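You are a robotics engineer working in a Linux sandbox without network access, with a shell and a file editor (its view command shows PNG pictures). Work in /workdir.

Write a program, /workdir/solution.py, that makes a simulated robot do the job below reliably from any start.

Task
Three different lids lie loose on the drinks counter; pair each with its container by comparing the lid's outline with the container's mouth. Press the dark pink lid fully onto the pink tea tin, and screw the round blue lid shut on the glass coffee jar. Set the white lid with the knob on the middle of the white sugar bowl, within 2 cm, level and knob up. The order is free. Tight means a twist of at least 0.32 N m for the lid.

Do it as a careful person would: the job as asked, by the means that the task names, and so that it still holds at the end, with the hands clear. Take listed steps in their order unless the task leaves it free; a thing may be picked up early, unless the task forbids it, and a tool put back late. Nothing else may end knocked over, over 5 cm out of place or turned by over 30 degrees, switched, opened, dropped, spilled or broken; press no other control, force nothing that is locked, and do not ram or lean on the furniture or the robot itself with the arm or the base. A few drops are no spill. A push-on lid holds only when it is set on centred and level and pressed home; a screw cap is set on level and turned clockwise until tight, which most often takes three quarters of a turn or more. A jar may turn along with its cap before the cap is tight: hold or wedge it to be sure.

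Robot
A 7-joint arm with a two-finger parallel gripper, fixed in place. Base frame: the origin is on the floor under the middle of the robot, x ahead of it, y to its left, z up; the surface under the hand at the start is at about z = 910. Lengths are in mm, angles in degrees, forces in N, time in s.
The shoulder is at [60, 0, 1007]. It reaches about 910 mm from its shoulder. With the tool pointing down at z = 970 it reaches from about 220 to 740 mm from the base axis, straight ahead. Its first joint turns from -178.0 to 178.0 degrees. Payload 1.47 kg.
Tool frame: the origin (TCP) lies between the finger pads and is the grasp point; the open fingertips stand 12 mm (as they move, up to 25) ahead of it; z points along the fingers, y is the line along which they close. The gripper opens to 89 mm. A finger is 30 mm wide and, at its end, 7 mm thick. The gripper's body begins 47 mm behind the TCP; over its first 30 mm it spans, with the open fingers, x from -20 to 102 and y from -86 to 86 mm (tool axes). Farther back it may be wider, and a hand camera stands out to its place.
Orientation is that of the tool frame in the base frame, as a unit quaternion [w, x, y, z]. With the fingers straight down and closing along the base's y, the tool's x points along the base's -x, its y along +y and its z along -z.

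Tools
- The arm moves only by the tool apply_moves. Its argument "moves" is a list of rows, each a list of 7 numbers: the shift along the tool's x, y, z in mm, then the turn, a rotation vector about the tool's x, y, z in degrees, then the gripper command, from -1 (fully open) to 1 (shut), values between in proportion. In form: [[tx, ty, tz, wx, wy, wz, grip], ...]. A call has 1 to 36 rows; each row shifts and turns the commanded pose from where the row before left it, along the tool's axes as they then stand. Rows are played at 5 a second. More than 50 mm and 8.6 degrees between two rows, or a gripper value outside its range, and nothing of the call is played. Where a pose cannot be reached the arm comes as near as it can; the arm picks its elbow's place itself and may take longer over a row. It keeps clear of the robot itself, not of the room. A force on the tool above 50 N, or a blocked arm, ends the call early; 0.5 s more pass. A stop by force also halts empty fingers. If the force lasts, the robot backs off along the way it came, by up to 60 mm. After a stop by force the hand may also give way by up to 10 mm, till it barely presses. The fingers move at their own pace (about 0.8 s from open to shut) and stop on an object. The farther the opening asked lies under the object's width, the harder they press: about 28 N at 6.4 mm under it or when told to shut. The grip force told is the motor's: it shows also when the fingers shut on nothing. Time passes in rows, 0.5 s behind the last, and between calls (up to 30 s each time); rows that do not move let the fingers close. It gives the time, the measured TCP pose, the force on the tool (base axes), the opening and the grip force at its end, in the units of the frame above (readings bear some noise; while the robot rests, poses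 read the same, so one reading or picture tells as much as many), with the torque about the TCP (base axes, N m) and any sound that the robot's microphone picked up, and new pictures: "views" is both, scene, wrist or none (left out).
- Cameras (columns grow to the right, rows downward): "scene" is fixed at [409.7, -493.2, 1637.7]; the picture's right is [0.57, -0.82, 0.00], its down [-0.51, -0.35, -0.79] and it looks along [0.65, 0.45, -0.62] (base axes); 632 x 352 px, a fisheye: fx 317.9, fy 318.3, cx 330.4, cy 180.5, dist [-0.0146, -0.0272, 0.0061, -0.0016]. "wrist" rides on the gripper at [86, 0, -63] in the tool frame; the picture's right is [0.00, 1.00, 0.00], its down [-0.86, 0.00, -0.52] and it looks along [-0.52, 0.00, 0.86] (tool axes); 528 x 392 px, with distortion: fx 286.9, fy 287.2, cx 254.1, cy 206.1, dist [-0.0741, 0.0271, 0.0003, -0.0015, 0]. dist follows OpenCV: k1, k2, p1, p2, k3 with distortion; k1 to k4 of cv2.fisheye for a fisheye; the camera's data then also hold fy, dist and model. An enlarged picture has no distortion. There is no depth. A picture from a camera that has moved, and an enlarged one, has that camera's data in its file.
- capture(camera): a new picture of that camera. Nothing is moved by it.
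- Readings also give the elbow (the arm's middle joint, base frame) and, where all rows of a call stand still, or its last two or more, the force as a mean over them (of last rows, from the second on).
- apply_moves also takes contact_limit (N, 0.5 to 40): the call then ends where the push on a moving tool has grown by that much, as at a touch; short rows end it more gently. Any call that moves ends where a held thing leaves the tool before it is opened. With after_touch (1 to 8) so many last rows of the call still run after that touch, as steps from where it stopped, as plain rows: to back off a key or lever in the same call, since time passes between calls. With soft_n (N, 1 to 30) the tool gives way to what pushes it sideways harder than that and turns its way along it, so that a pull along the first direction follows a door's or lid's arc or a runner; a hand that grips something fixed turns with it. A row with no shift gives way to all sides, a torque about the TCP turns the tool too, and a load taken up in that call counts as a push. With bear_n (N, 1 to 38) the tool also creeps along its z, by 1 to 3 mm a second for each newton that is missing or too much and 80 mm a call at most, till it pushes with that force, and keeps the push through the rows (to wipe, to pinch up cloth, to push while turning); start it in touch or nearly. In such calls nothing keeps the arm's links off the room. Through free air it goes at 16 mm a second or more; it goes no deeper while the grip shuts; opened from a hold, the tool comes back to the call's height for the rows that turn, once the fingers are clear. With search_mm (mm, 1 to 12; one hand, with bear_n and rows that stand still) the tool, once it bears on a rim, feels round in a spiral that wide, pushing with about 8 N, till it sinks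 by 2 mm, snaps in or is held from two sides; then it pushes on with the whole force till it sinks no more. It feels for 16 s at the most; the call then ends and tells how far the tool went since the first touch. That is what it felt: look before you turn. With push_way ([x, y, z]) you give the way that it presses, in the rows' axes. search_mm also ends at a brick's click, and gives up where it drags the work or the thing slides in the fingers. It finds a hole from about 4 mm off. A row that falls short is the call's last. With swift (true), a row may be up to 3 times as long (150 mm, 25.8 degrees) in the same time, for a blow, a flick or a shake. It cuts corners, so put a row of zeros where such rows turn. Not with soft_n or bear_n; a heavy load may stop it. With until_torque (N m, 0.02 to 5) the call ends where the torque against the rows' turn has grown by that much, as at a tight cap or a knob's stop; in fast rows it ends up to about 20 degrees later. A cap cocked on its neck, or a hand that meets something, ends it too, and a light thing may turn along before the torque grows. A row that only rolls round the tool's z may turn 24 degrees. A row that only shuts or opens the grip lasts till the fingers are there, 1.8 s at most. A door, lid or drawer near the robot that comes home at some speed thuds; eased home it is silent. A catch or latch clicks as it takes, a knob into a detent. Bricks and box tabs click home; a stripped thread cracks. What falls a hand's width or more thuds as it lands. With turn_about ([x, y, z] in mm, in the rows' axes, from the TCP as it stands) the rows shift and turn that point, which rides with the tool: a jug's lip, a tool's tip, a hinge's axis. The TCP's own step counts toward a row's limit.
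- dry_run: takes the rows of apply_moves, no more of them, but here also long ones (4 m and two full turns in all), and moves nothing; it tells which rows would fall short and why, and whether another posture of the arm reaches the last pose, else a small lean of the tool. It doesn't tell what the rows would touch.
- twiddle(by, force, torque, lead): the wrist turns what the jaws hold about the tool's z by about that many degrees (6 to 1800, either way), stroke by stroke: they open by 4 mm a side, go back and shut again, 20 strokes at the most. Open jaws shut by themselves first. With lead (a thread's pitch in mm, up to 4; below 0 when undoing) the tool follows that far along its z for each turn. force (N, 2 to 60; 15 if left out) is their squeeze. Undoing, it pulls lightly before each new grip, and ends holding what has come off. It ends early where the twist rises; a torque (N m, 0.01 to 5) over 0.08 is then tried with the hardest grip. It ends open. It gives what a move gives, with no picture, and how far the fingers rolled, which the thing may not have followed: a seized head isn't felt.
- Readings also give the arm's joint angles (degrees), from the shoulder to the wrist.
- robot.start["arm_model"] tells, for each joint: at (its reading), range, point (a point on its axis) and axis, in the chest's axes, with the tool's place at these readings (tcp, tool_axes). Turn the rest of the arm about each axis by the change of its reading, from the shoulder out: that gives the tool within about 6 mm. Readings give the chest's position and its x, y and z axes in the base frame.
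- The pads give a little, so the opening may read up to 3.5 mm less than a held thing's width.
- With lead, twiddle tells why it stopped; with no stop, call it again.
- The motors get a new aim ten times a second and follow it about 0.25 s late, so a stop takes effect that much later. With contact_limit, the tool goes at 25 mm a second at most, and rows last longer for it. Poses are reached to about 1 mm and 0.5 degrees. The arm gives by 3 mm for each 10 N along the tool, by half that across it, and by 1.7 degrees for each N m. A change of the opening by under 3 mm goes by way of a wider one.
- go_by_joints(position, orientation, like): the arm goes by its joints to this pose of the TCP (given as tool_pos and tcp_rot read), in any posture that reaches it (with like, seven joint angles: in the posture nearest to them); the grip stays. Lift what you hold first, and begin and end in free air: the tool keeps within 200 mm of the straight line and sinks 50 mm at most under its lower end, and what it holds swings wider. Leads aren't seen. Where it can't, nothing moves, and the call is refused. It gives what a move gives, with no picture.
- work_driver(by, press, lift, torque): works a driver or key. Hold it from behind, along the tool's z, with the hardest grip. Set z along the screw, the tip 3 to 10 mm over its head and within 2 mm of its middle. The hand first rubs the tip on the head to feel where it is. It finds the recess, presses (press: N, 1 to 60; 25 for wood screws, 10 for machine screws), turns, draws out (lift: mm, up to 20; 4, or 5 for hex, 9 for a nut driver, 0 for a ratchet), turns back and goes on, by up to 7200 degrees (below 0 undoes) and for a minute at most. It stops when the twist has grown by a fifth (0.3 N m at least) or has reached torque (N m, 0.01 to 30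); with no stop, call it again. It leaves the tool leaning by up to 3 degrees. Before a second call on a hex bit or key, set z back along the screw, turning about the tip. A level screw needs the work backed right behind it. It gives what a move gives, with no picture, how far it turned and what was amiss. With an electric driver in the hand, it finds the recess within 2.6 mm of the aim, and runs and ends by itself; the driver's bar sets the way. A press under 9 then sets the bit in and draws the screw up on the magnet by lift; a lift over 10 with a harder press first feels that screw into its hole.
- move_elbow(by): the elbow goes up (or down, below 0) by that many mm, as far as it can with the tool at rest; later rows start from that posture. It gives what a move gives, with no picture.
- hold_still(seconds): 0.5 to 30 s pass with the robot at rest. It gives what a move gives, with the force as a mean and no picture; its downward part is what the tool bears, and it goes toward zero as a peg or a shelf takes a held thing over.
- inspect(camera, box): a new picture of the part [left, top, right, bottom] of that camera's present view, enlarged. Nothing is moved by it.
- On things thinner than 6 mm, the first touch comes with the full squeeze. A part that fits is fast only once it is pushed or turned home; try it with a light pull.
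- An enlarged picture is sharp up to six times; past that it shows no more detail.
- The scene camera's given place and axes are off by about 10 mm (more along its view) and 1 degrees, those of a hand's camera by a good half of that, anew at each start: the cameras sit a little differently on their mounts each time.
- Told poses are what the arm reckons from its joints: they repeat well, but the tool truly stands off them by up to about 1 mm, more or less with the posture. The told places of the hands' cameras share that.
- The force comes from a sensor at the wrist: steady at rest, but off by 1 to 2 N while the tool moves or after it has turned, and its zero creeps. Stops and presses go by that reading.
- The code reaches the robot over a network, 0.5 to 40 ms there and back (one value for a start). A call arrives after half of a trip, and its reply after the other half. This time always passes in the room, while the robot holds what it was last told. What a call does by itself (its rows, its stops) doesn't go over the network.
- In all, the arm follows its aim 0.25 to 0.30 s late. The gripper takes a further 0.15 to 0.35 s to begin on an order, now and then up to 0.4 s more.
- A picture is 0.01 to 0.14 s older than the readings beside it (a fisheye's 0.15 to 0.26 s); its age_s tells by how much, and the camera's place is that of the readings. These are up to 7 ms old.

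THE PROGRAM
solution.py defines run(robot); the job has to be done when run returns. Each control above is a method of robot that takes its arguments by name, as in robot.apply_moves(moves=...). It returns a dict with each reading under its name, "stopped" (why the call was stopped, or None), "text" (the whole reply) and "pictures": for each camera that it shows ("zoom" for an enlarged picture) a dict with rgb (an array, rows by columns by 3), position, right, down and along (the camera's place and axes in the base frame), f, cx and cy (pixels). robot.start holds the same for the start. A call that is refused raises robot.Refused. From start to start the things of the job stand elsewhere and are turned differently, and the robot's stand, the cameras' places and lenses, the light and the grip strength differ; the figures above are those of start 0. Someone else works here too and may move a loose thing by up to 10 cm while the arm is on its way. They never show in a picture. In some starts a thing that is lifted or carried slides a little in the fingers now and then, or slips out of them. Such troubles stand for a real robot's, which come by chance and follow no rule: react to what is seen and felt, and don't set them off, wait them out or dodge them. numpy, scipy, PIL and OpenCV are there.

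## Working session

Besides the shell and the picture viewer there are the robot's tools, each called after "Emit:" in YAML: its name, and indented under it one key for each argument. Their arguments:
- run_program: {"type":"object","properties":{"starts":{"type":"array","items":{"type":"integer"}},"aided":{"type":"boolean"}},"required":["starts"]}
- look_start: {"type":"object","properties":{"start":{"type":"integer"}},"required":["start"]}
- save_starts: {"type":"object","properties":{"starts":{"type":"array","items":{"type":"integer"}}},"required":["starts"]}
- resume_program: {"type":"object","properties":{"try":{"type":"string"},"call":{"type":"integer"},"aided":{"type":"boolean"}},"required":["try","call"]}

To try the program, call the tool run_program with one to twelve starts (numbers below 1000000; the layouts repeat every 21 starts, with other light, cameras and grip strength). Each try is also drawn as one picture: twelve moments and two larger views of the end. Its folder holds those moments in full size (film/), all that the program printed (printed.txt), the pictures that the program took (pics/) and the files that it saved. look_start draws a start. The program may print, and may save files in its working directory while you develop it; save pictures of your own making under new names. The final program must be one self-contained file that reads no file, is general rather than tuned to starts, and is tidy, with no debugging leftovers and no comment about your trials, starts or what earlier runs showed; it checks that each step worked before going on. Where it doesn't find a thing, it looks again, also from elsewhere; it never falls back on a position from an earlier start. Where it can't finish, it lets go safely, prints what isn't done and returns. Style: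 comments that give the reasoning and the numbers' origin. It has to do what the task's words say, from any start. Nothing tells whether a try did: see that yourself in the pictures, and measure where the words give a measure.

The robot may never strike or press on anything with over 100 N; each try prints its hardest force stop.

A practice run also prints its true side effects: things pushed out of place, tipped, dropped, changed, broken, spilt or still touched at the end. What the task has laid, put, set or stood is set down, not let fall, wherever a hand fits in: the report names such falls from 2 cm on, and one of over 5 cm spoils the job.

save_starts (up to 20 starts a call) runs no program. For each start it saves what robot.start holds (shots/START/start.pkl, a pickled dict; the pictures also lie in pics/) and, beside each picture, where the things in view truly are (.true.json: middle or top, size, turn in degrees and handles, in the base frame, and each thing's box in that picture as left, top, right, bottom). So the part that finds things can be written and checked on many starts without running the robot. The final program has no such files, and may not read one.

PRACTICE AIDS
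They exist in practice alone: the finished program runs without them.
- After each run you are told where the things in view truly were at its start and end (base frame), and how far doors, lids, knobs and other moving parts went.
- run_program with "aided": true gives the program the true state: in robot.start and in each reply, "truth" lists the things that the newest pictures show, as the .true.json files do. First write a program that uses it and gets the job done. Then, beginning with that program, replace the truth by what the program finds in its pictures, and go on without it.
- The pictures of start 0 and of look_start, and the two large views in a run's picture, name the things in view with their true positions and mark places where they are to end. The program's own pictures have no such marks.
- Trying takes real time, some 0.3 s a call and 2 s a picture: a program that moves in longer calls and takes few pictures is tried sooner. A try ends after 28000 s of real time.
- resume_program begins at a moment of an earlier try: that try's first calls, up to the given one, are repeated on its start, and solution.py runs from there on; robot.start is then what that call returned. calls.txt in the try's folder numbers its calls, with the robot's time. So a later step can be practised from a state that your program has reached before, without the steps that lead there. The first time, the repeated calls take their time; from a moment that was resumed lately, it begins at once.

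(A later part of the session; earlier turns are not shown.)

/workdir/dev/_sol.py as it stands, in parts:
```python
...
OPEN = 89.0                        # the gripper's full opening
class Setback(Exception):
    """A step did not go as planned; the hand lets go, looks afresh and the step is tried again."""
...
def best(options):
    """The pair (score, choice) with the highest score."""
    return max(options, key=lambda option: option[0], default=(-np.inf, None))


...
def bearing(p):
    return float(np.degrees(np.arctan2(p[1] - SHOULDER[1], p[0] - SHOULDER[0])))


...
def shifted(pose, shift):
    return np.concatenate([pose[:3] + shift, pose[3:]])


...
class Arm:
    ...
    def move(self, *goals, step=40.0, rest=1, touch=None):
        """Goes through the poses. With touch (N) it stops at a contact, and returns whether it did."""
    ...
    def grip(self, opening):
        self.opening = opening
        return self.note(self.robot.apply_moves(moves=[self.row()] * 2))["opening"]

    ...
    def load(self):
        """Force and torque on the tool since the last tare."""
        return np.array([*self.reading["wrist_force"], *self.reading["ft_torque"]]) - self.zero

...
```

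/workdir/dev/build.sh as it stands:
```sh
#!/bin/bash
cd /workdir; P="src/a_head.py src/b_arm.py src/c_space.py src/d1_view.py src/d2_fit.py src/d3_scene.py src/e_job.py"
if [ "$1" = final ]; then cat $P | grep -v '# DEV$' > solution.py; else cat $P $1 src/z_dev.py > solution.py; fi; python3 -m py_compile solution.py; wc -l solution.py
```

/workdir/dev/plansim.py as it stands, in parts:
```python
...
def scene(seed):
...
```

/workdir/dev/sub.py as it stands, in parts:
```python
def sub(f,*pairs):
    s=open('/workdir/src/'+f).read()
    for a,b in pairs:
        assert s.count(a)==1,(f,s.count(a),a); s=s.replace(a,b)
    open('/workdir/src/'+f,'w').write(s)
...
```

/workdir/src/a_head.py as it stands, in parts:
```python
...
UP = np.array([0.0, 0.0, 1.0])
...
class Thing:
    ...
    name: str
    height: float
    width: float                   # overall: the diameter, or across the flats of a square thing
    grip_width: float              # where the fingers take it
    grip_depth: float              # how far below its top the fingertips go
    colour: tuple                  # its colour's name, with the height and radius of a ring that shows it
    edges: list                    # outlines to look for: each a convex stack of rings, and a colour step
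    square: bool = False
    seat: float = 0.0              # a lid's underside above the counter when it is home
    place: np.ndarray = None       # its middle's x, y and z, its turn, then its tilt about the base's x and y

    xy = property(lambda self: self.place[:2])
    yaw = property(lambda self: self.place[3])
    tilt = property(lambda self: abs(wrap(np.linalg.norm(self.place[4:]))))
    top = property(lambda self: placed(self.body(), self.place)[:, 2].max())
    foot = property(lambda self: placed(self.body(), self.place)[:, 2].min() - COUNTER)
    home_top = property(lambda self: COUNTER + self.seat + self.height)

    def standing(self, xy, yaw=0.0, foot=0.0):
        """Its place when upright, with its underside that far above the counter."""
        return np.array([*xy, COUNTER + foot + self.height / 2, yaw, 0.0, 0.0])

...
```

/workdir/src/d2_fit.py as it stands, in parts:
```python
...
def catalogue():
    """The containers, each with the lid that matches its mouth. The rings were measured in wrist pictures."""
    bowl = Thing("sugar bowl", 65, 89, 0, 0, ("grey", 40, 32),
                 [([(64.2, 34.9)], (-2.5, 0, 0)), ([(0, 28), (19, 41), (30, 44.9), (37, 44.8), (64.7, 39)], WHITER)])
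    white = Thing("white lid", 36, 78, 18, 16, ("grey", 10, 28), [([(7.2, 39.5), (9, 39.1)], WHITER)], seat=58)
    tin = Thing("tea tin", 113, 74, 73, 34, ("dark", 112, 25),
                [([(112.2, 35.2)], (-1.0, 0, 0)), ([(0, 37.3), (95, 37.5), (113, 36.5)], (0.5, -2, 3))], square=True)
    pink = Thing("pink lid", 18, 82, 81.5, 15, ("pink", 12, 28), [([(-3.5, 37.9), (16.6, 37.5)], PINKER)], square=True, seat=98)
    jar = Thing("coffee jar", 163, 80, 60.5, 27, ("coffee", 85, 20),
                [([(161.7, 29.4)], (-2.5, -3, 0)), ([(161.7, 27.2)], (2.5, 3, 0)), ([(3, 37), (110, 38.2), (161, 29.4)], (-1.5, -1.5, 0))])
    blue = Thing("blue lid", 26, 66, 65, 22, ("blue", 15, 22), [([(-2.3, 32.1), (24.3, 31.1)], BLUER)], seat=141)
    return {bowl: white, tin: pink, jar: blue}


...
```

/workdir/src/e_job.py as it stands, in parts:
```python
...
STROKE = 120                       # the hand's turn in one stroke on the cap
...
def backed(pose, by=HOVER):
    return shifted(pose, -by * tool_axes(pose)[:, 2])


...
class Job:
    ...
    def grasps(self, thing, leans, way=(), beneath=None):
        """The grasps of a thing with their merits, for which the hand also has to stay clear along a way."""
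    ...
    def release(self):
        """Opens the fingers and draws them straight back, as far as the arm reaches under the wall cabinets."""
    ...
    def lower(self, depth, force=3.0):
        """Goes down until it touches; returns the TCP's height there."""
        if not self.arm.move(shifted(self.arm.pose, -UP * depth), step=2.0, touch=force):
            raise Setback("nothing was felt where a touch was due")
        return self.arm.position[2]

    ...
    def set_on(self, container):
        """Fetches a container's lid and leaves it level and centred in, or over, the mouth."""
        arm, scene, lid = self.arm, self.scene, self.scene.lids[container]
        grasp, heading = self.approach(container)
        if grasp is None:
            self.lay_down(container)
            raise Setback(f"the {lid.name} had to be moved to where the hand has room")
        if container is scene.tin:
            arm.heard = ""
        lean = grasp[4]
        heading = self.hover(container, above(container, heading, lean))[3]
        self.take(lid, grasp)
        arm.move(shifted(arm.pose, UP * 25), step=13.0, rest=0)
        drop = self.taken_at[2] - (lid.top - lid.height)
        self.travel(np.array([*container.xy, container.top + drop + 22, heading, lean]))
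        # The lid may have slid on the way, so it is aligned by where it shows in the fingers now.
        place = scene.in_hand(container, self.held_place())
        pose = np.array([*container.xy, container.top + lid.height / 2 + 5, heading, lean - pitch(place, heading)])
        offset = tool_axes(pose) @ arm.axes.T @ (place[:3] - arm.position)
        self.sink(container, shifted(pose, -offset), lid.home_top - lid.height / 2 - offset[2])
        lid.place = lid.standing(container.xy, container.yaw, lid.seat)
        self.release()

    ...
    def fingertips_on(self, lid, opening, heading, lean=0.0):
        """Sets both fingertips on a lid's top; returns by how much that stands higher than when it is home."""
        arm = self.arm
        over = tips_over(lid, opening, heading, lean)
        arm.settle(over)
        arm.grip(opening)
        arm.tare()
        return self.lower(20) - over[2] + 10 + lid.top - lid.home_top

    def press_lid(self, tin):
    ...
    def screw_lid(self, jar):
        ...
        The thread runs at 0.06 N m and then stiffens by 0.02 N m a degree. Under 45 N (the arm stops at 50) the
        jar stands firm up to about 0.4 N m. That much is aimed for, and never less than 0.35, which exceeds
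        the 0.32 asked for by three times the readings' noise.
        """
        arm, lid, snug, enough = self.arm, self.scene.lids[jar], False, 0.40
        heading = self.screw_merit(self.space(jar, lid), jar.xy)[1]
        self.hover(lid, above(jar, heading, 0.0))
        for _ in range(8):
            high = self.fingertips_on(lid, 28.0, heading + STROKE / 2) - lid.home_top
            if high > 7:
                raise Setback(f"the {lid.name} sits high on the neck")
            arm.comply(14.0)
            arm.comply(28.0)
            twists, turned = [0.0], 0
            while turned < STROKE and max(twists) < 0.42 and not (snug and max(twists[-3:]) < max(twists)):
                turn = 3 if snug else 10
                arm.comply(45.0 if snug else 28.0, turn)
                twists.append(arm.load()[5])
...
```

```bash
cd /workdir/dev && python3 - <<'E'
from sub import *
sub('a_head.py',
("""    seat: float = 0.0              # a lid's underside above the counter when it is home
""","""    seat: float = 0.0              # a lid's underside above the counter when it is home
    proud: float = 0.0             # how much higher than that it sits before it is pressed or screwed down
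"""))
sub('d2_fit.py',
("PINKER)], square=True, seat=98)","PINKER)],\n                 square=True, seat=98, proud=1.3)"),
("BLUER)], seat=141)","BLUER)], seat=141, proud=3)"))
sub('e_job.py',
("lid.place = lid.standing(container.xy, container.yaw, lid.seat)\n        self.release()","lid.place = lid.standing(container.xy, container.yaw, lid.seat + lid.proud)\n        self.release()"),
("""        return self.lower(20) - over[2] + 10 + lid.top - lid.home_top
""","""        lid.place = shifted(lid.place, UP * (self.lower(20) - over[2] + 10))
        return lid.top - lid.home_top
"""),
("heading + STROKE / 2) - lid.home_top\n","heading + STROKE / 2)\n"),
)
E
cd /workdir; dev/build.sh
```

```text
1539 solution.py
```

Emit:
run_program:
  starts: [1,5,9,11,14,16]
  aided: true

```text
start 1: the program ran to its end; ended at 308 s after 207 calls; force stops 0; side effects: none; picture: runs/030_start1/film.png
truly, at the start (base frame, mm): tea tin middle [711.0, 388.0, 966.0], turned -167.0 degrees; sugar bowl lid middle [305.0, 382.0, 928.0], turned 134.0 degrees; sugar bowl middle [226.0, 279.0, 942.0], turned 173.0 degrees; coffee jar middle [544.0, 192.0, 991.0], turned -30.0 degrees; lid middle [353.0, 156.0, 923.0], turned 135.0 degrees; lid middle [480.0, 86.0, 919.0], turned 135.0 degrees
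truly, at the end (base frame, mm): tea tin middle [710.0, 388.0, 966.0], turned -167.0 degrees; sugar bowl lid middle [226.0, 280.0, 986.0], turned 166.0 degrees; sugar bowl middle [226.0, 279.0, 942.0], turned 173.0 degrees; coffee jar middle [544.0, 190.0, 991.0], turned -37.0 degrees; lid middle [544.0, 190.0, 1064.0], turned -143.0 degrees
truly, parts that move: second wall cupboard cupboard door turns from 0 (shut) to 94 (open) degrees: 0 at the start, 0 to 0 on the way, 0 at the end; spray bottle trigger turns from 0 (shut) to 20 (open) degrees: -0 at the start, -0 to -0 on the way, -0 at the end; kitchen scale tare button slides from 0 (shut) to 2 (open) mm: -0 at the start, -0 to -0 on the way, -0 at the end
sink white lid -0.6; sink pink lid 0.1; [0 0 7]; [-1 -2 16]snap; [ 3 -1 22]snap; [-1 -3 26]snap; [ 1 -1 28]snap; press 0.5 -18/30; sink blue lid 1.9; screw 2.0 ; screw 0.7 ; screw -0.5 14 22 27 23 45; cpu 46

start 5: the program ran to its end; ended at 330 s after 211 calls; force stops 0; side effects: none; picture: runs/030_start5/film.png
truly, at the start (base frame, mm): tea tin middle [810.0, 116.0, 966.0], turned -76.0 degrees; sugar bowl lid middle [293.0, 175.0, 928.0], turned -176.0 degrees; sugar bowl middle [382.0, 274.0, 942.0], turned -125.0 degrees; coffee jar middle [575.0, 303.0, 991.0], turned 35.0 degrees; paper cup middle [168.0, 352.0, 965.0], turned -25.0 degrees; water jug middle [451.0, 437.0, 1015.0], turned -65.0 degrees; lid middle [352.0, 83.0, 923.0], turned 135.0 degrees; lid middle [479.0, 13.0, 919.0], turned 135.0 degrees
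truly, at the end (base frame, mm): tea tin middle [810.0, 116.0, 966.0], turned -76.0 degrees; sugar bowl lid middle [383.0, 275.0, 986.0], turned 92.0 degrees; sugar bowl middle [382.0, 274.0, 942.0], turned -125.0 degrees; coffee jar middle [574.0, 303.0, 991.0], turned 32.0 degrees
truly, parts that move: second wall cupboard cupboard door turns from 0 (shut) to 94 (open) degrees: 0 at the start, 0 to 0 on the way, 0 at the end; kitchen scale tare button slides from 0 (shut) to 2 (open) mm: -0 at the start, -0 to -0 on the way, -0 at the end
sink white lid -1.5; sink pink lid 0.3; [-1  0  7]; [-2 -1 15]snap; [-1 -1 23]snap; [-2 -1 26]snap; [-1  0 29]snap; press 1.3 6/30; sink blue lid 2.7; screw 2.9 ; screw 1.7 ; screw 0.3 22 27 31 35 43; cpu 49

start 9: the program ran to its end; ended at 380 s after 233 calls; force stops 0; side effects: none; picture: runs/030_start9/film.png
truly, at the start (base frame, mm): tea tin middle [687.0, 374.0, 966.0], turned 136.0 degrees; sugar bowl lid middle [289.0, 508.0, 928.0], turned -15.0 degrees; sugar bowl middle [430.0, 385.0, 942.0], turned -58.0 degrees; coffee jar middle [638.0, 540.0, 991.0], turned -162.0 degrees; lid middle [321.0, 264.0, 923.0], turned 135.0 degrees; lid middle [448.0, 194.0, 919.0], turned 135.0 degrees
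truly, at the end (base frame, mm): tea tin middle [687.0, 374.0, 966.0], turned 136.0 degrees; sugar bowl lid middle [430.0, 385.0, 986.0], turned -64.0 degrees; sugar bowl middle [430.0, 385.0, 942.0], turned -58.0 degrees; coffee jar middle [641.0, 540.0, 991.0], turned -168.0 degrees; paper cup middle [137.0, 533.0, 965.0], turned -25.0 degrees
truly, parts that move: kitchen scale tare button slides from 0 (shut) to 2 (open) mm: -0 at the start, -0 to -0 on the way, -0 at the end
sink white lid 0.3; sink pink lid 1.1; [0 0 7]; [-3 -1 15]snap; [-2 -1 25]snap; [-1  0 28]snap; [ 1  1 28]snap; press 1.4 15/30; sink blue lid 3.7; screw 2.9 ; screw 1.5 ; screw 0.6 21 31 34 45; cpu 55

start 11: the program ran to its end; ended at 386 s after 250 calls; force stops 0; side effects: none; picture: runs/030_start11/film.png
truly, at the start (base frame, mm): tea tin middle [386.0, -598.0, 966.0], turned 3.0 degrees; sugar bowl lid middle [334.0, -159.0, 928.0], turned 69.0 degrees; sugar bowl middle [320.0, -440.0, 942.0], turned -162.0 degrees; coffee jar middle [598.0, -605.0, 991.0], turned 153.0 degrees; lid middle [197.0, -369.0, 919.0], turned 45.0 degrees; kitchen scale tare button middle [21.0, -523.0, 929.0], slid to -0.0 (shut 0.0, open 2.0); kitchen scale middle [120.0, -544.0, 919.0], turned -135.0 degrees; lid middle [267.0, -242.0, 923.0], turned 45.0 degrees
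truly, at the end (base frame, mm): tea tin middle [386.0, -598.0, 966.0], turned 3.0 degrees; sugar bowl lid middle [320.0, -440.0, 986.0], turned -10.0 degrees; sugar bowl middle [320.0, -440.0, 942.0], turned -162.0 degrees; coffee jar middle [589.0, -596.0, 991.0], turned 149.0 degrees
truly, parts that move: kitchen scale tare button slides from 0 (shut) to 2 (open) mm: -0 at the start, -0 to -0 on the way, -0 at the end
sink white lid 0.1; sink pink lid 2.0; [-1  1  8]; [-1  1 16]snap; [-2  2 25]snap; [-2  1 28]snap; [-1 -1 29]snap; press 2.1 -26/20; sink blue lid 3.3; screw 3.4 ; screw 2.1 ; screw 0.9 15 26 34 36 41 47; cpu 60

start 14: the program ran to its end; ended at 371 s after 237 calls; force stops 0; side effects: none; picture: runs/030_start14/film.png
truly, at the start (base frame, mm): tea tin middle [634.0, 286.0, 966.0], turned 28.0 degrees; sugar bowl lid middle [221.0, 499.0, 928.0], turned 33.0 degrees; sugar bowl middle [327.0, 398.0, 942.0], turned -94.0 degrees; coffee jar middle [567.0, 382.0, 991.0], turned 7.0 degrees; paper cup middle [57.0, 537.0, 965.0], turned -25.0 degrees; lid middle [241.0, 268.0, 923.0], turned 135.0 degrees; water jug middle [340.0, 622.0, 1015.0], turned -65.0 degrees
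truly, at the end (base frame, mm): tea tin middle [634.0, 286.0, 966.0], turned 28.0 degrees; sugar bowl lid middle [328.0, 398.0, 986.0], turned -14.0 degrees; sugar bowl middle [327.0, 398.0, 942.0], turned -94.0 degrees; coffee jar middle [571.0, 385.0, 991.0], turned 5.0 degrees
truly, parts that move: third wall cupboard cupboard door turns from 0 (shut) to 94 (open) degrees: 0 at the start, 0 to 0 on the way, 0 at the end; kitchen scale tare button slides from 0 (shut) to 2 (open) mm: -0 at the start, -0 to -0 on the way, -0 at the end; spray bottle trigger turns from 0 (shut) to 20 (open) degrees: -0 at the start, -0 to -0 on the way, -0 at the end
sink white lid 0.0; sink pink lid 1.5; [-1  0  9]; [-1 -2 19]snap; [ 1  0 24]snap; [ 0  0 28]snap; [-1  0 30]snap; press 2.3 1/10; sink blue lid 3.5; screw 3.4 ; screw 2.0 ; screw 0.6 21 25 35 41 48; cpu 61

start 16: the program ran to its end; ended at 376 s after 243 calls; force stops 0; side effects: none; picture: runs/030_start16/film.png
truly, at the start (base frame, mm): tea tin middle [658.0, 308.0, 966.0], turned 43.0 degrees; sugar bowl lid middle [161.0, 479.0, 928.0], turned 134.0 degrees; sugar bowl middle [269.0, 332.0, 942.0], turned 20.0 degrees; coffee jar middle [477.0, 542.0, 991.0], turned -86.0 degrees; lid middle [176.0, 261.0, 923.0], turned 135.0 degrees; lid middle [303.0, 190.0, 919.0], turned 135.0 degrees; paper cup middle [-8.0, 530.0, 965.0], turned -25.0 degrees
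truly, at the end (base frame, mm): tea tin middle [658.0, 308.0, 966.0], turned 43.0 degrees; sugar bowl lid middle [270.0, 331.0, 986.0], turned 99.0 degrees; sugar bowl middle [270.0, 332.0, 942.0], turned 20.0 degrees; coffee jar middle [475.0, 539.0, 991.0], turned -92.0 degrees
truly, parts that move: third wall cupboard cupboard door turns from 0 (shut) to 94 (open) degrees: 0 at the start, 0 to 0 on the way, 0 at the end; kitchen scale tare button slides from 0 (shut) to 2 (open) mm: -0 at the start, -0 to -0 on the way, -0 at the end; spray bottle trigger turns from 0 (shut) to 20 (open) degrees: -0 at the start, -0 to -0 on the way, -0 at the end; left drinks counter cupboard door turns from 0 (shut) to 94 (open) degrees: 0 at the start, 0 to 0 on the way, 0 at the end
sink white lid -0.7; sink pink lid 13.6; F0 cop[3. 3.]; sink pink lid -0.1; [-2 -2  8]; [-2 -1 16]snap; [-2  0 25]snap; [-2 -1 28]snap; [-1 -1 29]snap; press 2.2 17/20; sink blue lid 21.5; F8 cop[-62. -24.]; sink blue lid 1.6; screw 3.3 ; screw 2.0 ; screw 0.6 13 24 35 41 46; cpu 54
```

View /workdir/runs/030_start5/film.png

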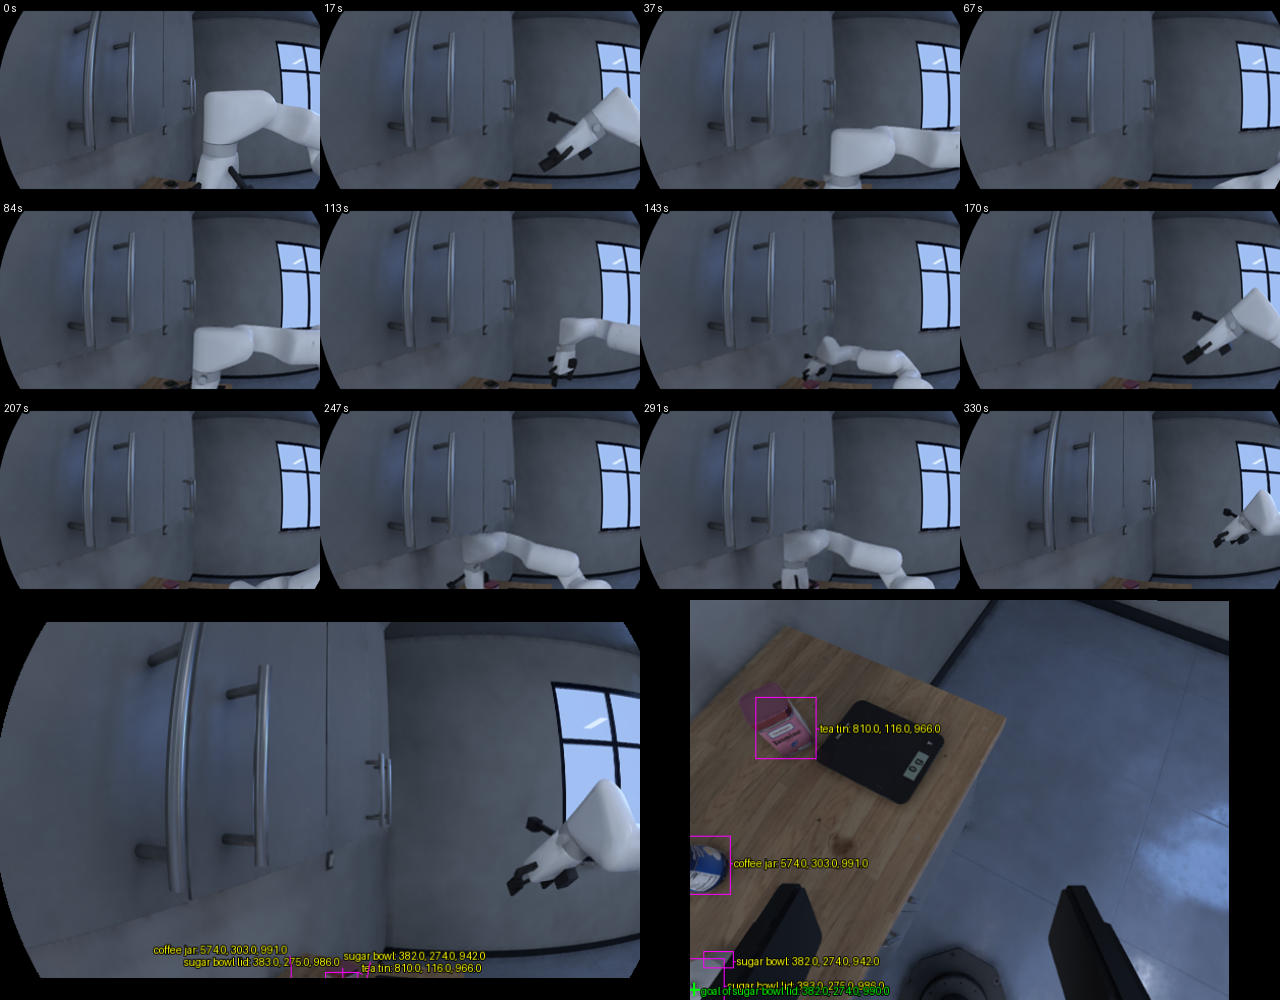

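```bash
cd /workdir && cat dev/ref.py dev/show.py dev/data.py; ls runs/030_start5
```

```text
# statistics of the logged estimates against the truth; shows the worst
from data import *; import sys
S=load('d1_view','d2_fit','d3_scene'); T={t.name:t for t in things(S).values()}; rows=[]
for r in [p.split('/')[-1] for a in sys.argv[1:] for p in sorted(glob.glob('../runs/'+a+'*'))]:
    L=pickle.load(open(f'../runs/{r}/log.pkl','rb')); V={v['i']:v for v in views(r)}
    m=[e['scene']['mount'] for e in L if 'scene' in e][0]
    for i,e in enumerate(L):
        if 'est' in e and e['est'][0] is not None:
            kind,n=e['tags'][0].split(' ',1); p,s=e['est']; k=e['truth'].get(TN[n])
            if k is None: continue
            d=np.linalg.norm(p[:2]-k['centre'][:2])
            rows.append((kind+' '+n,d,s,r,i,crop(S,mk(S,V[i],m),T[n],p,220,f'{r} {i} d{d:.1f} s{s:.2f}') if d>1.8 or s<.62 else None))
for k in sorted({x[0] for x in rows}):
    d,s=np.array([x[1:3] for x in rows if x[0]==k and x[1]<25]).T; print(f'{k:20} n{len(d)} d {np.percentile(d,[50,90,100])} s {np.percentile(s,[0,10,50])}')
bad=sorted([x for x in rows if x[5] is not None and x[1]<25],key=lambda x:-x[1]+5*x[2]+(x[0]=='refine coffee jar'))
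sheet([x[5] for x in bad[:21]])
import pickle,sys,numpy as np
L=pickle.load(open(f'/workdir/runs/{sys.argv[1]}/log.pkl','rb'))
a,b=int(sys.argv[2]),int(sys.argv[3]); names=sys.argv[4:]
for i,e in list(enumerate(L))[a:b]:
    r=e['reply']; kw={k:v for k,v in e['kw'].items() if k!='moves'}
    o=f"{i} {'/'.join(e['stack'][-3:])} {len(e['kw'].get('moves',[])) or e['call']} {kw or ''}"
    if 'tool_pos' in r: o+=f" t{r['time']} {r['tool_pos']} F{r['wrist_force']} T{r['ft_torque']} o{r['opening']} g{r['grip_force']} {r.get('heard','')} {(r['stopped'] or '').split(';')[0]}"
    for n in names:
        t=e['truth'].get(n)
        if t: o+=f" | {t['centre']} y{t['yaw']} t{t['tilt']}"
    print(o.replace(', ',',').replace('.0,',',').replace('.0]',']'))
import pickle,glob,cv2,numpy as np
def views(run):
    L=pickle.load(open(f'/workdir/runs/{run}/log.pkl','rb')); out=[]; last=None
    for i,e in enumerate(L):
        r=e['reply']
        if 'tool_pos' in r: last=r
        p=(r.get('pictures') or {}).get('wrist')
        if p:
            p=dict(p); p['rgb']=cv2.imdecode(p['rgb'],1)
            out.append(dict(i=i,pic=p,tags=e['tags'] or ['start' if i==0 else ''],truth=e['truth'],reading=last,stack=e['stack']))
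    return out
RUNS=[p.split('/')[-1] for p in sorted(glob.glob('/workdir/runs/019*')+glob.glob('/workdir/runs/02[01]*')) if p[-10:] not in('020_start6','20_start10')]
import types,os
def load(*parts):
    m=types.ModuleType('sol'); import sys; sys.modules['sol']=m
    src=''.join(open(f'/workdir/src/{p}.py').read() for p in ('a_head','b_arm','c_space')+parts)
    open('/workdir/dev/_sol.py','w').write(src)
    exec(compile(src,'/workdir/dev/_sol.py','exec'),m.__dict__); return m
def mk(S,v,mount):
    r=v['reading']; a=types.SimpleNamespace(position=np.array(r['tool_pos']),axes=S.Rotation.from_quat(np.roll(r['tcp_rot'],-1)).as_matrix(),reading=r)
    w=S.View(v['pic'],a,mount); p=v['pic']
    w.bgr=cv2.undistort(p['rgb'],np.array([[p['f'],0,p['cx']],[0,p['fy'],p['cy']],[0,0,1]]),p['dist'])[...,::-1].copy()
    return w
np.set_printoptions(suppress=True,precision=2,linewidth=200)
TN={'sugar bowl':'sugar bowl','white lid':'sugar bowl lid','tea tin':'tea tin','pink lid':'pink','coffee jar':'coffee jar','blue lid':'blue'}
def things(S):
    c=S.catalogue(); return {TN[t.name]:t for t in [*c,*c.values()]}
def tplace(t,k): return t.standing(k['centre'][:2],k['yaw'],k['foot_top_z'][0]-910)
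def draw(S,w,t,place,im=None,col=(0,255,0),k=1):
    im=w.bgr if im is None else im
    for p in S.Outline(w,t,place).pixels(place): cv2.circle(im,tuple(np.int32(((p+.5)*k-.5)*16)),12,col,-1,cv2.LINE_AA,4)
def crop(S,w,t,place,size=280,txt=''):
    px=S.Outline(w,t,place).pixels(place); c=(px.max(0)+px.min(0))/2; h=(px.max(0)-px.min(0)).max()*.62+4; k=size/2/h
    A=np.array([[k,0,size/2-k*c[0]],[0,k,size/2-k*c[1]]]); im=cv2.warpAffine(w.bgr,A,(size,size),flags=cv2.INTER_CUBIC)
    im=np.clip(im*(190/max(np.percentile(im,97),60)),0,255).astype(np.uint8)
    for p in px: cv2.circle(im,tuple(np.int32((A@[*p,1])*16)),12,(0,255,0),-1,cv2.LINE_AA,4)
    cv2.putText(im,txt,(3,14),0,0.42,(0,255,255),1); return im
def sheet(ims,n=7):
    ims=list(ims)
    while len(ims)%n: ims.append(ims[0]*0)
    cv2.imwrite('/workdir/dev/m.png',np.vstack([np.hstack(ims[i:i+n]) for i in range(0,len(ims),n)]))
def surveys(r):
    out=[]; prev=None
    for v in views(r):
        t=v['tags'][0]
        if t in('survey','resurvey'):
            if prev!=t or (t=='resurvey' and len(out[-1])==3): out.append([])
            out[-1].append(v)
        prev=t
    return out
calls.txt
film
film.png
log.pkl
pics
printed.txt
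solution.py
```

```bash
cd /workdir/dev && cat > end.py <<'E'
import pickle,sys,glob
for a in sys.argv[1:]:
  for p in sorted(glob.glob('/workdir/runs/'+a+'*')):
    L=pickle.load(open(p+'/log.pkl','rb')); t=L[-1]['truth']
    print(p.split('/')[-1],*[f"| {n[-4:]} {t[n]['centre']} {t[n]['foot_top_z'][1]} t{t[n]['tilt']}" for n in ('sugar bowl lid','pink','tea tin','blue') if n in t])
E
python3 end.py 030; python3 ref.py 030
```

```text
030_start1 |  lid [226.0, 280.0, 986.0] 1004.0 t0 | pink [710.0, 388.0, 1017.0] 1026.0 t0 |  tin [710.0, 388.0, 966.0] 1023.0 t0 | blue [544.0, 190.0, 1064.0] 1077.0 t0
030_start11 |  lid [320.0, -440.0, 986.0] 1004.0 t0 | pink [386.0, -598.0, 1017.0] 1026.0 t0 |  tin [386.0, -598.0, 966.0] 1023.0 t0 | blue [589.0, -596.0, 1064.0] 1077.0 t0
030_start14 |  lid [328.0, 398.0, 986.0] 1004.0 t0 | pink [634.0, 286.0, 1017.0] 1026.0 t0 |  tin [634.0, 286.0, 966.0] 1023.0 t0 | blue [571.0, 385.0, 1064.0] 1077.0 t0
030_start16 |  lid [270.0, 331.0, 986.0] 1004.0 t0 | pink [658.0, 308.0, 1017.0] 1026.0 t0 |  tin [658.0, 308.0, 966.0] 1023.0 t0 | blue [475.0, 539.0, 1064.0] 1077.0 t0
030_start5 |  lid [383.0, 275.0, 986.0] 1004.0 t0 | pink [810.0, 116.0, 1017.0] 1026.0 t0 |  tin [810.0, 116.0, 966.0] 1023.0 t0 | blue [574.0, 303.0, 1064.0] 1077.0 t0
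030_start9 |  lid [430.0, 385.0, 986.0] 1004.0 t0 | pink [687.0, 374.0, 1017.0] 1026.0 t0 |  tin [687.0, 374.0, 966.0] 1023.0 t0 | blue [641.0, 540.0, 1064.0] 1077.0 t0
held blue lid        n6 d [0.57 1.11 1.14] s [0.66 0.7  0.78]
held pink lid        n6 d [0.9  1.36 1.62] s [0.72 0.78 0.87]
held white lid       n6 d [0.67 0.93 0.95] s [0.68 0.71 0.74]
refine blue lid      n38 d [1.2  2.22 2.96] s [0.55 0.74 0.92]
refine coffee jar    n14 d [0.79 1.34 1.45] s [0.61 0.66 0.83]
refine pink lid      n18 d [0.79 1.13 1.84] s [0.8  0.83 0.95]
refine sugar bowl    n6 d [0.56 0.93 1.23] s [0.76 0.76 0.81]
refine tea tin       n6 d [0.41 1.   1.21] s [0.76 0.78 0.89]
refine white lid     n12 d [0.54 0.92 1.19] s [0.65 0.71 0.88]
```

```bash
cd /workdir && cat > dev/h2.py <<'E'


# ---- dev hook: turns each lid over once, to practise the recovery
_take = Job.take
def _take2(self, thing, pose):
    if thing in self.handled or thing not in self.scene.lids.values():
        return _take(self, thing, pose)
    g = np.random.default_rng(int(abs(self.arm.robot.start['tool_pos'][0]) * 10) + len(thing.name))
    pose = best(self.grasps(thing, [-35]))[1]
    if pose is None: pose = best(self.grasps(thing, [-20, 0, 20]))[1]
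    _take(self, thing, pose)
    arm = self.arm
    up = shifted(arm.pose, UP * 65)
    arm.move(up)
    up = up.copy(); up[3] = bearing(up); arm.move(up)
    up = up.copy(); up[4] = g.choice([55, 75, 80]); arm.move(up)
    arm.grip(OPEN); self.held = None
    arm.robot.hold_still(seconds=2)
    u = backed(up, 50); arm.move(u); u = shifted(u, UP * 100); u[4] = 30; arm.move(u)
    raise Setback(f"HOOK {thing.name} {pose[4]} {up[4]}")
Job.take = _take2
E
dev/build.sh dev/h2.py
```

```text
1560 solution.py
```

Emit:
run_program:
  starts: [1,9]
  aided: true

```text
start 1: the program ran to its end; ended at 314 s after 147 calls; force stops 0; side effects: sugar bowl lid was not pressed home; picture: runs/031_start1/film.png
truly, at the start (base frame, mm): tea tin middle [711.0, 388.0, 966.0], turned -167.0 degrees; sugar bowl lid middle [305.0, 382.0, 928.0], turned 134.0 degrees; sugar bowl middle [226.0, 279.0, 942.0], turned 173.0 degrees; coffee jar middle [544.0, 192.0, 991.0], turned -30.0 degrees; lid middle [353.0, 156.0, 923.0], turned 135.0 degrees; lid middle [480.0, 86.0, 919.0], turned 135.0 degrees
truly, at the end (base frame, mm): tea tin middle [711.0, 388.0, 966.0], turned -167.0 degrees; sugar bowl lid middle [372.0, 453.0, 928.0], turned -137.0 degrees; sugar bowl middle [226.0, 279.0, 942.0], turned 173.0 degrees; coffee jar middle [539.0, 194.0, 991.0], turned -40.0 degrees; lid middle [443.0, 86.0, 919.0], turned 9.0 degrees; lid middle [353.0, 156.0, 923.0], turned 135.0 degrees; kitchen scale middle [721.0, -57.0, 919.0], turned -45.0 degrees; kitchen scale tare button middle [699.0, -156.0, 929.0], slid to -0.0 (shut 0.0, open 2.0); paper cup middle [169.0, 425.0, 965.0], turned -25.0 degrees; water jug middle [451.0, 510.0, 1015.0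], turned -65.0 degrees
truly, parts that move: second wall cupboard cupboard door turns from 0 (shut) to 94 (open) degrees: 0 at the start, 0 to 0 on the way, 0 at the end; spray bottle trigger turns from 0 (shut) to 20 (open) degrees: -0 at the start, -0 to -0 on the way, -0 at the end; kitchen scale tare button slides from 0 (shut) to 2 (open) mm: -0 at the start, -0 to -0 on the way, -0 at the end
ear way for the hand
@112; Setback: there is no clear way for the hand
@115; Setback: there is no clear way for the hand
@118; Setback: there is no clear way for the hand
@121; Setback: there is no clear way for the hand
@124; Setback: there is no clear way for the hand
@127; Setback: there is no clear way for the hand
@130; Setback: there is no clear way for the hand
@133; Setback: there is no clear way for the hand
@136; Setback: there is no clear way for the hand
@139; Setback: there is no clear way for the hand
@142; Setback: there is no clear way for the hand
@145; Not done: the sugar bowl is not closed
Not done: the tea tin is not closed
Not done: the coffee jar is not closed
cpu 126

start 9: the program ran to its end; ended at 282 s after 184 calls; force stops 0; side effects: none; picture: runs/031_start9/film.png
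truly, at the start (base frame, mm): tea tin middle [687.0, 374.0, 966.0], turned 136.0 degrees; sugar bowl lid middle [289.0, 508.0, 928.0], turned -15.0 degrees; sugar bowl middle [430.0, 385.0, 942.0], turned -58.0 degrees; coffee jar middle [638.0, 540.0, 991.0], turned -162.0 degrees; lid middle [321.0, 264.0, 923.0], turned 135.0 degrees; lid middle [448.0, 194.0, 919.0], turned 135.0 degrees
truly, at the end (base frame, mm): tea tin middle [687.0, 374.0, 966.0], turned 136.0 degrees; sugar bowl lid middle [284.0, 498.0, 928.0], turned 95.0 degrees; sugar bowl middle [430.0, 385.0, 942.0], turned -58.0 degrees; coffee jar middle [638.0, 540.0, 991.0], turned -162.0 degrees; lid middle [419.0, 184.0, 919.0], turned 124.0 degrees; lid middle [321.0, 264.0, 923.0], turned 135.0 degrees; kitchen scale middle [615.0, 49.0, 919.0], turned -45.0 degrees; kitchen scale tare button middle [593.0, -50.0, 929.0], slid to -0.0 (shut 0.0, open 2.0)
truly, parts that move: kitchen scale tare button slides from 0 (shut) to 2 (open) mm: -0 at the start, -0 to -0 on the way, -0 at the end
: a pose was out of reach
@126; Setback: a pose was out of reach
@130; Setback: a pose was out of reach
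@134; Setback: a pose was out of reach
@138; Setback: a pose was out of reach
@142; Setback: a pose was out of reach
@146; Setback: a pose was out of reach
@150; Setback: a pose was out of reach
@154; Setback: a pose was out of reach
@158; Setback: a pose was out of reach
@162; Setback: a pose was out of reach
@166; Setback: a pose was out of reach
@170; Setback: a pose was out of reach
@174; Setback: a pose was out of reach
@178; Setback: a pose was out of reach
@182; Not done: the sugar bowl is not closed
Not done: the tea tin is not closed
Not done: the coffee jar is not closed
cpu 48
```

```bash
cd /workdir && for r in 031_start1 031_start9; do grep -v '^ *$' runs/$r/printed.txt | head -12 | cut -c1-260; done; python3 dev/show.py 031_start1 60 90 pink| cut -c1-260
```

```text
Setback: HOOK white lid -35.0 75.0
@43; Setback: a pose was out of reach
@79; Setback: there is no clear way for the hand
@82; Setback: there is no clear way for the hand
@85; Setback: there is no clear way for the hand
@88; Setback: there is no clear way for the hand
@91; Setback: there is no clear way for the hand
@94; Setback: there is no clear way for the hand
@97; Setback: there is no clear way for the hand
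@100; Setback: there is no clear way for the hand
@103; Setback: there is no clear way for the hand
@106; Setback: there is no clear way for the hand
Setback: a pose was out of reach
@38; Setback: HOOK pink lid -35.0 80.0
@78; Setback: a pose was out of reach
@98; Setback: a pose was out of reach
@102; Setback: a pose was out of reach
@106; Setback: a pose was out of reach
@110; Setback: a pose was out of reach
@114; Setback: a pose was out of reach
@118; Setback: a pose was out of reach
@122; Setback: a pose was out of reach
@126; Setback: a pose was out of reach
@130; Setback: a pose was out of reach
60 survey/look_from/look capture {'camera': 'wrist'} | [480,86,919] y135.0 t0
61 travel/swing/move 9  t115.0 [437.9,-46.3,1149.9] F[0,-0.1,0.2] T[0.01,0.01,-0.01] o88.8 g0.0   | [480,86,919] y135.0 t0
62 hover/travel/move 15  t119.0 [688,380.8,1060.9] F[-0.1,0.3,0] T[-0.04,0,-0.04] o88.8 g0.1   | [480,86,919] y135.0 t0
63 hover/refine/look capture {'camera': 'wrist'} | [480,86,919] y135.0 t0
64 hover/travel/move 29  t125.8 [497.6,65.9,969.9] F[0.1,0.1,0] T[-0.01,0.01,0] o88.8 g0.1   | [480,86,919] y135.0 t0
65 hover/refine/look capture {'camera': 'wrist'} | [480,86,919] y135.0 t0
66 take/hover/move 2  t126.9 [497.2,69.5,969.9] F[0.4,0,-0.3] T[0.03,0.08,0.01] o88.8 g0.1   | [480,86,919] y135.0 t0
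67 hover/refine/look capture {'camera': 'wrist'} | [480,86,919] y135.0 t0
68 take/settle/move 2  t127.9 [493,73.5,961.9] F[0.2,0.1,-0.2] T[-0.01,0.04,0.02] o88.8 g0.1   | [480,86,919] y135.0 t0
69 take/settle/move 2  t128.9 [493,73.4,962] F[0.2,0,0.2] T[-0.02,0.01,0.01] o88.8 g0.0   | [480,86,919] y135.0 t0
70 _take2/take/move 9 {'contact_limit': 5.0} t131.2 [478.8,88.1,933.4] F[0.2,0,-0.1] T[0.02,0.03,0.01] o88.8 g0.1   | [480,86,919] y135.0 t0
71 _take2/take/tare hold_still {'seconds': 0.5} t132.2 [478.9,88,933.6] F[-0.1,-0.2,0] T[0.03,-0.01,-0.01] o88.8 g0.1   | [480,86,919] y135.0 t0
72 _take2/take/grip 2  t134.2 [478.9,87.9,933.7] F[0.1,0.1,0] T[0,0.03,0.02] o81.6 g28.0   | [481,86,919] y135.0 t0
73 set_on/_take2/move 3  t135.3 [478.9,87.5,998.5] F[0.1,0.5,-0.2] T[-0.05,0.01,0.03] o81.6 g27.9   | [481,86,984] y135.0 t0
74 set_on/_take2/move 10  t137.9 [479.2,87.8,998.1] F[-0.2,0.4,-0.4] T[-0.06,0,0.04] o81.6 g28.0   | [481,88,981] y-168.0 t2
75 set_on/_take2/move 18  t142.1 [478.8,87.9,998.1] F[0,0.6,-0.2] T[-0.03,0.01,-0.11] o81.6 g27.4   | [501,92,1006] y11.0 t108
76 set_on/_take2/grip 2  t143.4 [479.2,87.3,998.2] F[0.1,0.8,0.3] T[-0.04,0.07,-0.13] o88.8 g0.0   | [443,86,919] y9.0 t180
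77 close/set_on/_take2 hold_still {'seconds': 2} t146.0 [479.2,87.3,998.2] F[0.3,0.4,0.3] T[-0.03,0.07,-0.06] o88.8 g0.1   | [443,86,919] y9.0 t180
78 set_on/_take2/move 3  t148.6 [435.9,78.6,1010.4] F[-0.3,0.7,0] T[-0.04,0.01,-0.13] o88.8 g0.0   | [443,86,919] y9.0 t180
79 run/let_go/tare hold_still {'seconds': 0.5} t149.6 [435.8,78.5,1010.2] F[0,0.5,0.3] T[-0.03,0.06,-0.09] o88.8 g0.0   | [443,86,919] y9.0 t180
80 let_go/release/grip 2  t150.6 [435.8,78.6,1010.3] F[-0.2,0.6,0.2] T[-0.03,0.03,-0.12] o88.8 g0.1   | [443,86,919] y9.0 t180
81 let_go/release/move 2  t151.5 [435.9,78.6,1010.5] F[0.2,0.8,0.2] T[-0.04,0.06,-0.13] o88.8 g0.0   | [443,86,919] y9.0 t180
82 run/let_go/tare hold_still {'seconds': 0.5} t156.9 [435.9,78.6,1010.3] F[0.1,0.4,-0.2] T[-0.01,-0.01,-0.08] o88.8 g0.0   | [443,86,919] y9.0 t180
83 let_go/release/grip 2  t157.8 [435.9,78.6,1010.3] F[0.2,0.5,-0.1] T[-0.02,0.01,-0.09] o88.8 g0.0   | [443,86,919] y9.0 t180
84 let_go/release/move 2  t158.8 [435.9,78.6,1010.3] F[0.2,0.4,-0.2] T[-0.01,-0.01,-0.07] o88.8 g0.1   | [443,86,919] y9.0 t180
85 run/let_go/tare hold_still {'seconds': 0.5} t163.2 [435.9,78.6,1010.3] F[-0.2,0.8,-0.1] T[-0.03,-0.01,-0.15] o88.8 g0.1   | [443,86,919] y9.0 t180
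86 let_go/release/grip 2  t164.2 [435.9,78.5,1010.3] F[0,0.7,-0.1] T[-0.03,0,-0.13] o88.8 g0.1   | [443,86,919] y9.0 t180
87 let_go/release/move 2  t165.2 [435.9,78.6,1010.3] F[0.1,0.5,0.2] T[-0.03,0.03,-0.09] o88.8 g0.1   | [443,86,919] y9.0 t180
88 run/let_go/tare hold_still {'seconds': 0.5} t169.4 [435.9,78.5,1010.3] F[0.1,0.5,-0.3] T[-0.02,-0.02,-0.1] o88.8 g0.1   | [443,86,919] y9.0 t180
89 let_go/release/grip 2  t170.4 [435.9,78.5,1010.3] F[-0.2,0.4,-0.3] T[-0.01,-0.04,-0.1] o88.8 g0.1   | [443,86,919] y9.0 t180
```

```bash
cd /workdir && python3 - <<'E'
import pickle
for r,ids in (('031_start1',[77,78]),('031_start9',[36,37,96,97,101])):
    L=pickle.load(open(f'runs/{r}/log.pkl','rb'))
    for i in ids:
        e=L[i]; t=e['reply']['text']; print(r,i,e['stack'][-4:],len(e['kw'].get('moves',[])),e['reply'].get('tool_pos'),e['reply'].get('joint angles'),e['reply'].get('elbow'),[l for l in t.split('\n') if 'reach' in l]) 
E
```

```text
031_start1 77 ['run', 'close', 'set_on', '_take2'] 0 [479.2, 87.3, 998.2] [-32.2, -9.9, 42.0, 173.7, -4.3, -61.7, 7.7] [68.8, 36.1, 1302.1] []
031_start1 78 ['close', 'set_on', '_take2', 'move'] 3 [435.9, 78.6, 1010.4] [67.5, -30.8, -43.3, 181.0, 23.9, -61.1, -29.1] [47.9, -122.0, 1278.0] ["out of reach, approached as far as the arm can: row 2 (row 2: the arm would meet the robot's body; short by 4.0 mm and 0.0 degrees)"]
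031_start9 36 ['close', 'set_on', '_take2', 'move'] 3 [290.9, 502.9, 1024.2] [27.1, -4.0, 32.6, 122.3, 37.5, 37.3, 119.1] [68.0, 35.9, 1302.0] []
031_start9 37 ['close', 'set_on', '_take2', 'move'] 25 [289.6, 501.9, 1023.2] [49.0, 58.6, 32.2, 23.5, -1.8, 127.2, 48.1] [218.0, 225.1, 1121.8] ['out of reach, approached as far as the arm can: row 18 (row 18: the arm is stretched; short by 1.0 mm and 4.0 degrees)']
031_start9 96 ['hover', 'travel', 'swing', 'move'] 9 [431.0, -78.8, 1144.9] [132.4, -16.3, -131.7, 72.0, 169.2, -94.6, -169.9] [167.0, -59.0, 1278.1] []
031_start9 97 ['take', 'hover', 'travel', 'move'] 16 [534.2, 260.7, 1137.0] [175.1, -47.7, -84.7, 61.5, 107.6, -91.4, -137.1] [277.0, 33.9, 1208.0] ['out of reach, approached as far as the arm can: row 9 (row 9: joint 1 at its end (1 is at the shoulder); short by 46.0 mm and 5.0 degrees)']
031_start9 101 ['run', 'survey', 'travel', 'move'] 7 [402.7, 188.2, 1147.2] [175.1, -18.1, -130.7, 69.6, 165.4, -94.7, -166.7] [187.0, 28.9, 1275.0] ['out of reach, approached as far as the arm can: row 6 (row 6: joint 1, 6 at its end (1 is at the shoulder); short by 11.0 mm and 3.0 degrees)']
```

```bash
cd /workdir && python3 - <<'E'
import pickle,glob,numpy as np
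for p in sorted(glob.glob('runs/02[3-9]*')+glob.glob('runs/03*')):
    try: L=pickle.load(open(p+'/log.pkl','rb'))
    except Exception: continue
    J=np.array([e['reply']['joint angles'] for e in L if 'joint angles' in e['reply']])
    print(p[5:],len(J),J.min(0).round().astype(int),J.max(0).round().astype(int))
m=L[0]['reply']['arm_model']; print([j['range'] for j in m['joints']] if 'joints' in m else m)
E
```

```text
023_start0 208 [ -30  -57   -2   58  -27   31 -136] [ 52  38  54 153  47 118 106]
023_start4 258 [   0  -57  -12   56  -38   32 -117] [ 70  39  62 133  46 112 116]
023_start6 224 [  12  -56  -39   56  -37   31 -115] [ 86  34  18 153  43 102 150]
024_start1 245 [ -12  -62 -144   49  -89   11 -139] [176  49  25 146  41 126 141]
024_start10 194 [  -1  -53  -15   61  -24   32 -117] [ 79  22  15 138  25 115 152]
024_start2 210 [   4  -55  -46   59  -35   31 -141] [100  38  21 153  26 118 122]
024_start3 197 [ -31  -59   -6   58  -14   46 -124] [ 66  39  40 159  65 105 112]
024_start4 200 [  13  -54  -13   56  -27   32 -116] [ 79  39  47 133  36 112 116]
024_start5 203 [ -22  -55   -7   53   -9   36 -132] [ 61  42  27 151  37 108 112]
024_start7 178 [   9  -56  -49   58  -37   31 -141] [101  35   2 150  16 108 122]
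024_start8 173 [  -8  -54  -28   54  -18   32 -143] [ 79  28  33 150  36 125 116]
025_start10 23 [  0   7   5  72 -26  71 -59] [11 18  7 92 -2 90 -7]
026_start10 24 [  0  15   3  70  -6  85 -59] [  5  19   7  77  -2  92 -18]
027_start10 24 [  0  14   3  70  -3  84 -59] [  3  19   7  78  -1  92 -21]
028_start10 43 [  1  18  -8  66  -2  90 -59] [12 22  5 72  1 95 51]
029_start11 138 [-174  -68   -9   82   -4   51 -134] [-49   6 103 146  78 120  96]
029_start12 229 [ -46  -56  -41   53  -89   31 -156] [ 26  41  41 136  18 122 129]
029_start13 218 [  -6  -54  -28   45  -26   32 -144] [ 78  37  34 142  36 126 116]
029_start14 222 [ -10  -54  -15   56  -19   32 -116] [ 89  26  30 148  29 106 148]
029_start15 241 [ -59  -56  -60   53  -44   15 -111] [ 23  40   7 131  35 105 125]
029_start16 267 [ -10  -55  -12   54  -15   32 -118] [ 74  30  49 154  38 122 114]
029_start17 207 [ -21  -56   -1   54  -31   30 -125] [ 54  37  51 154  44 119 107]
029_start18 229 [ -38  -69 -175   52  -78   33 -116] [ 95  60  -5 133  53 127 139]
029_start19 178 [ -31  -58   -3   50  -14   51 -136] [ 59  38  38 148  48 109 110]
029_start20 208 [ -13  -57  -47   53  -44    0 -140] [107  38  28 148  61 116 152]
029_start9 210 [ -25  -58   -9   56  -32   14 -138] [ 65  40  58 140  53 109 112]
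030_start1 161 [ -22  -55  -51   54  -32   26 -139] [ 97  41  21 150  36 126 120]
030_start11 195 [-175  -67  -52   55  -54   15 -133] [  0  44 106 152  77 117  96]
030_start14 186 [  -4  -53  -47   56  -19   -1 -145] [ 89  29  28 148  41 106 116]
030_start16 192 [  -2  -53  -17   52  -17   46 -130] [ 79  36  31 159  32 122 116]
030_start5 164 [ -44  -56   -6   38  -28   36 -132] [ 61  41  51 151  42 108 110]
030_start9 182 [ -17  -54   -9   56  -39   16 -138] [ 65  38  54 152  47 109 110]
031_start1 124 [ -32  -56  -43   69  -35  -62 -139] [ 99  33  42 181  33 126 120]
031_start9 154 [  -8  -54 -136   23  -11  -95 -170] [176  59  34 181 169 128 119]
{'at': [51.62, -21.11, -9.17, 92.3, -3.48, 108.55, -138.04], 'range': [[-175.0, 175.0], [-116.0, 118.0], [-175.0, 175.0], [-3.0, 181.0], [-175.0, 175.0], [-95.0, 178.0], [-175.0, 175.0]], 'point': [[60.0, 0.0, 0.0], [60.0, 0.0, 0.0], [-5.5, -82.7, 273.3], [31.1, -50.0, 292.0], [257.4, 147.1, 474.2], [257.4, 147.1, 474.2], [314.0, 197.9, 377.2]], 'axis': [[0.0, 0.0, 1.0], [-0.7839, 0.6209, 0.0], [-0.2237, -0.2823, 0.9329], [-0.6815, 0.7296, 0.0574], [0.7052, 0.6338, 0.3178], [-0.6684, 0.7438, -0.0001], [-0.0002, -0.0003, -1.0]], 'slides': [False, False, False, False, False, False, False], 'tcp': [313.9, 197.8, 227.4], 'tool_axes': [[-1.0, 0.0003, 0.0002], [0.0003, 1.0, -0.0003], [-0.0002, -0.0003, -1.0]]}
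```

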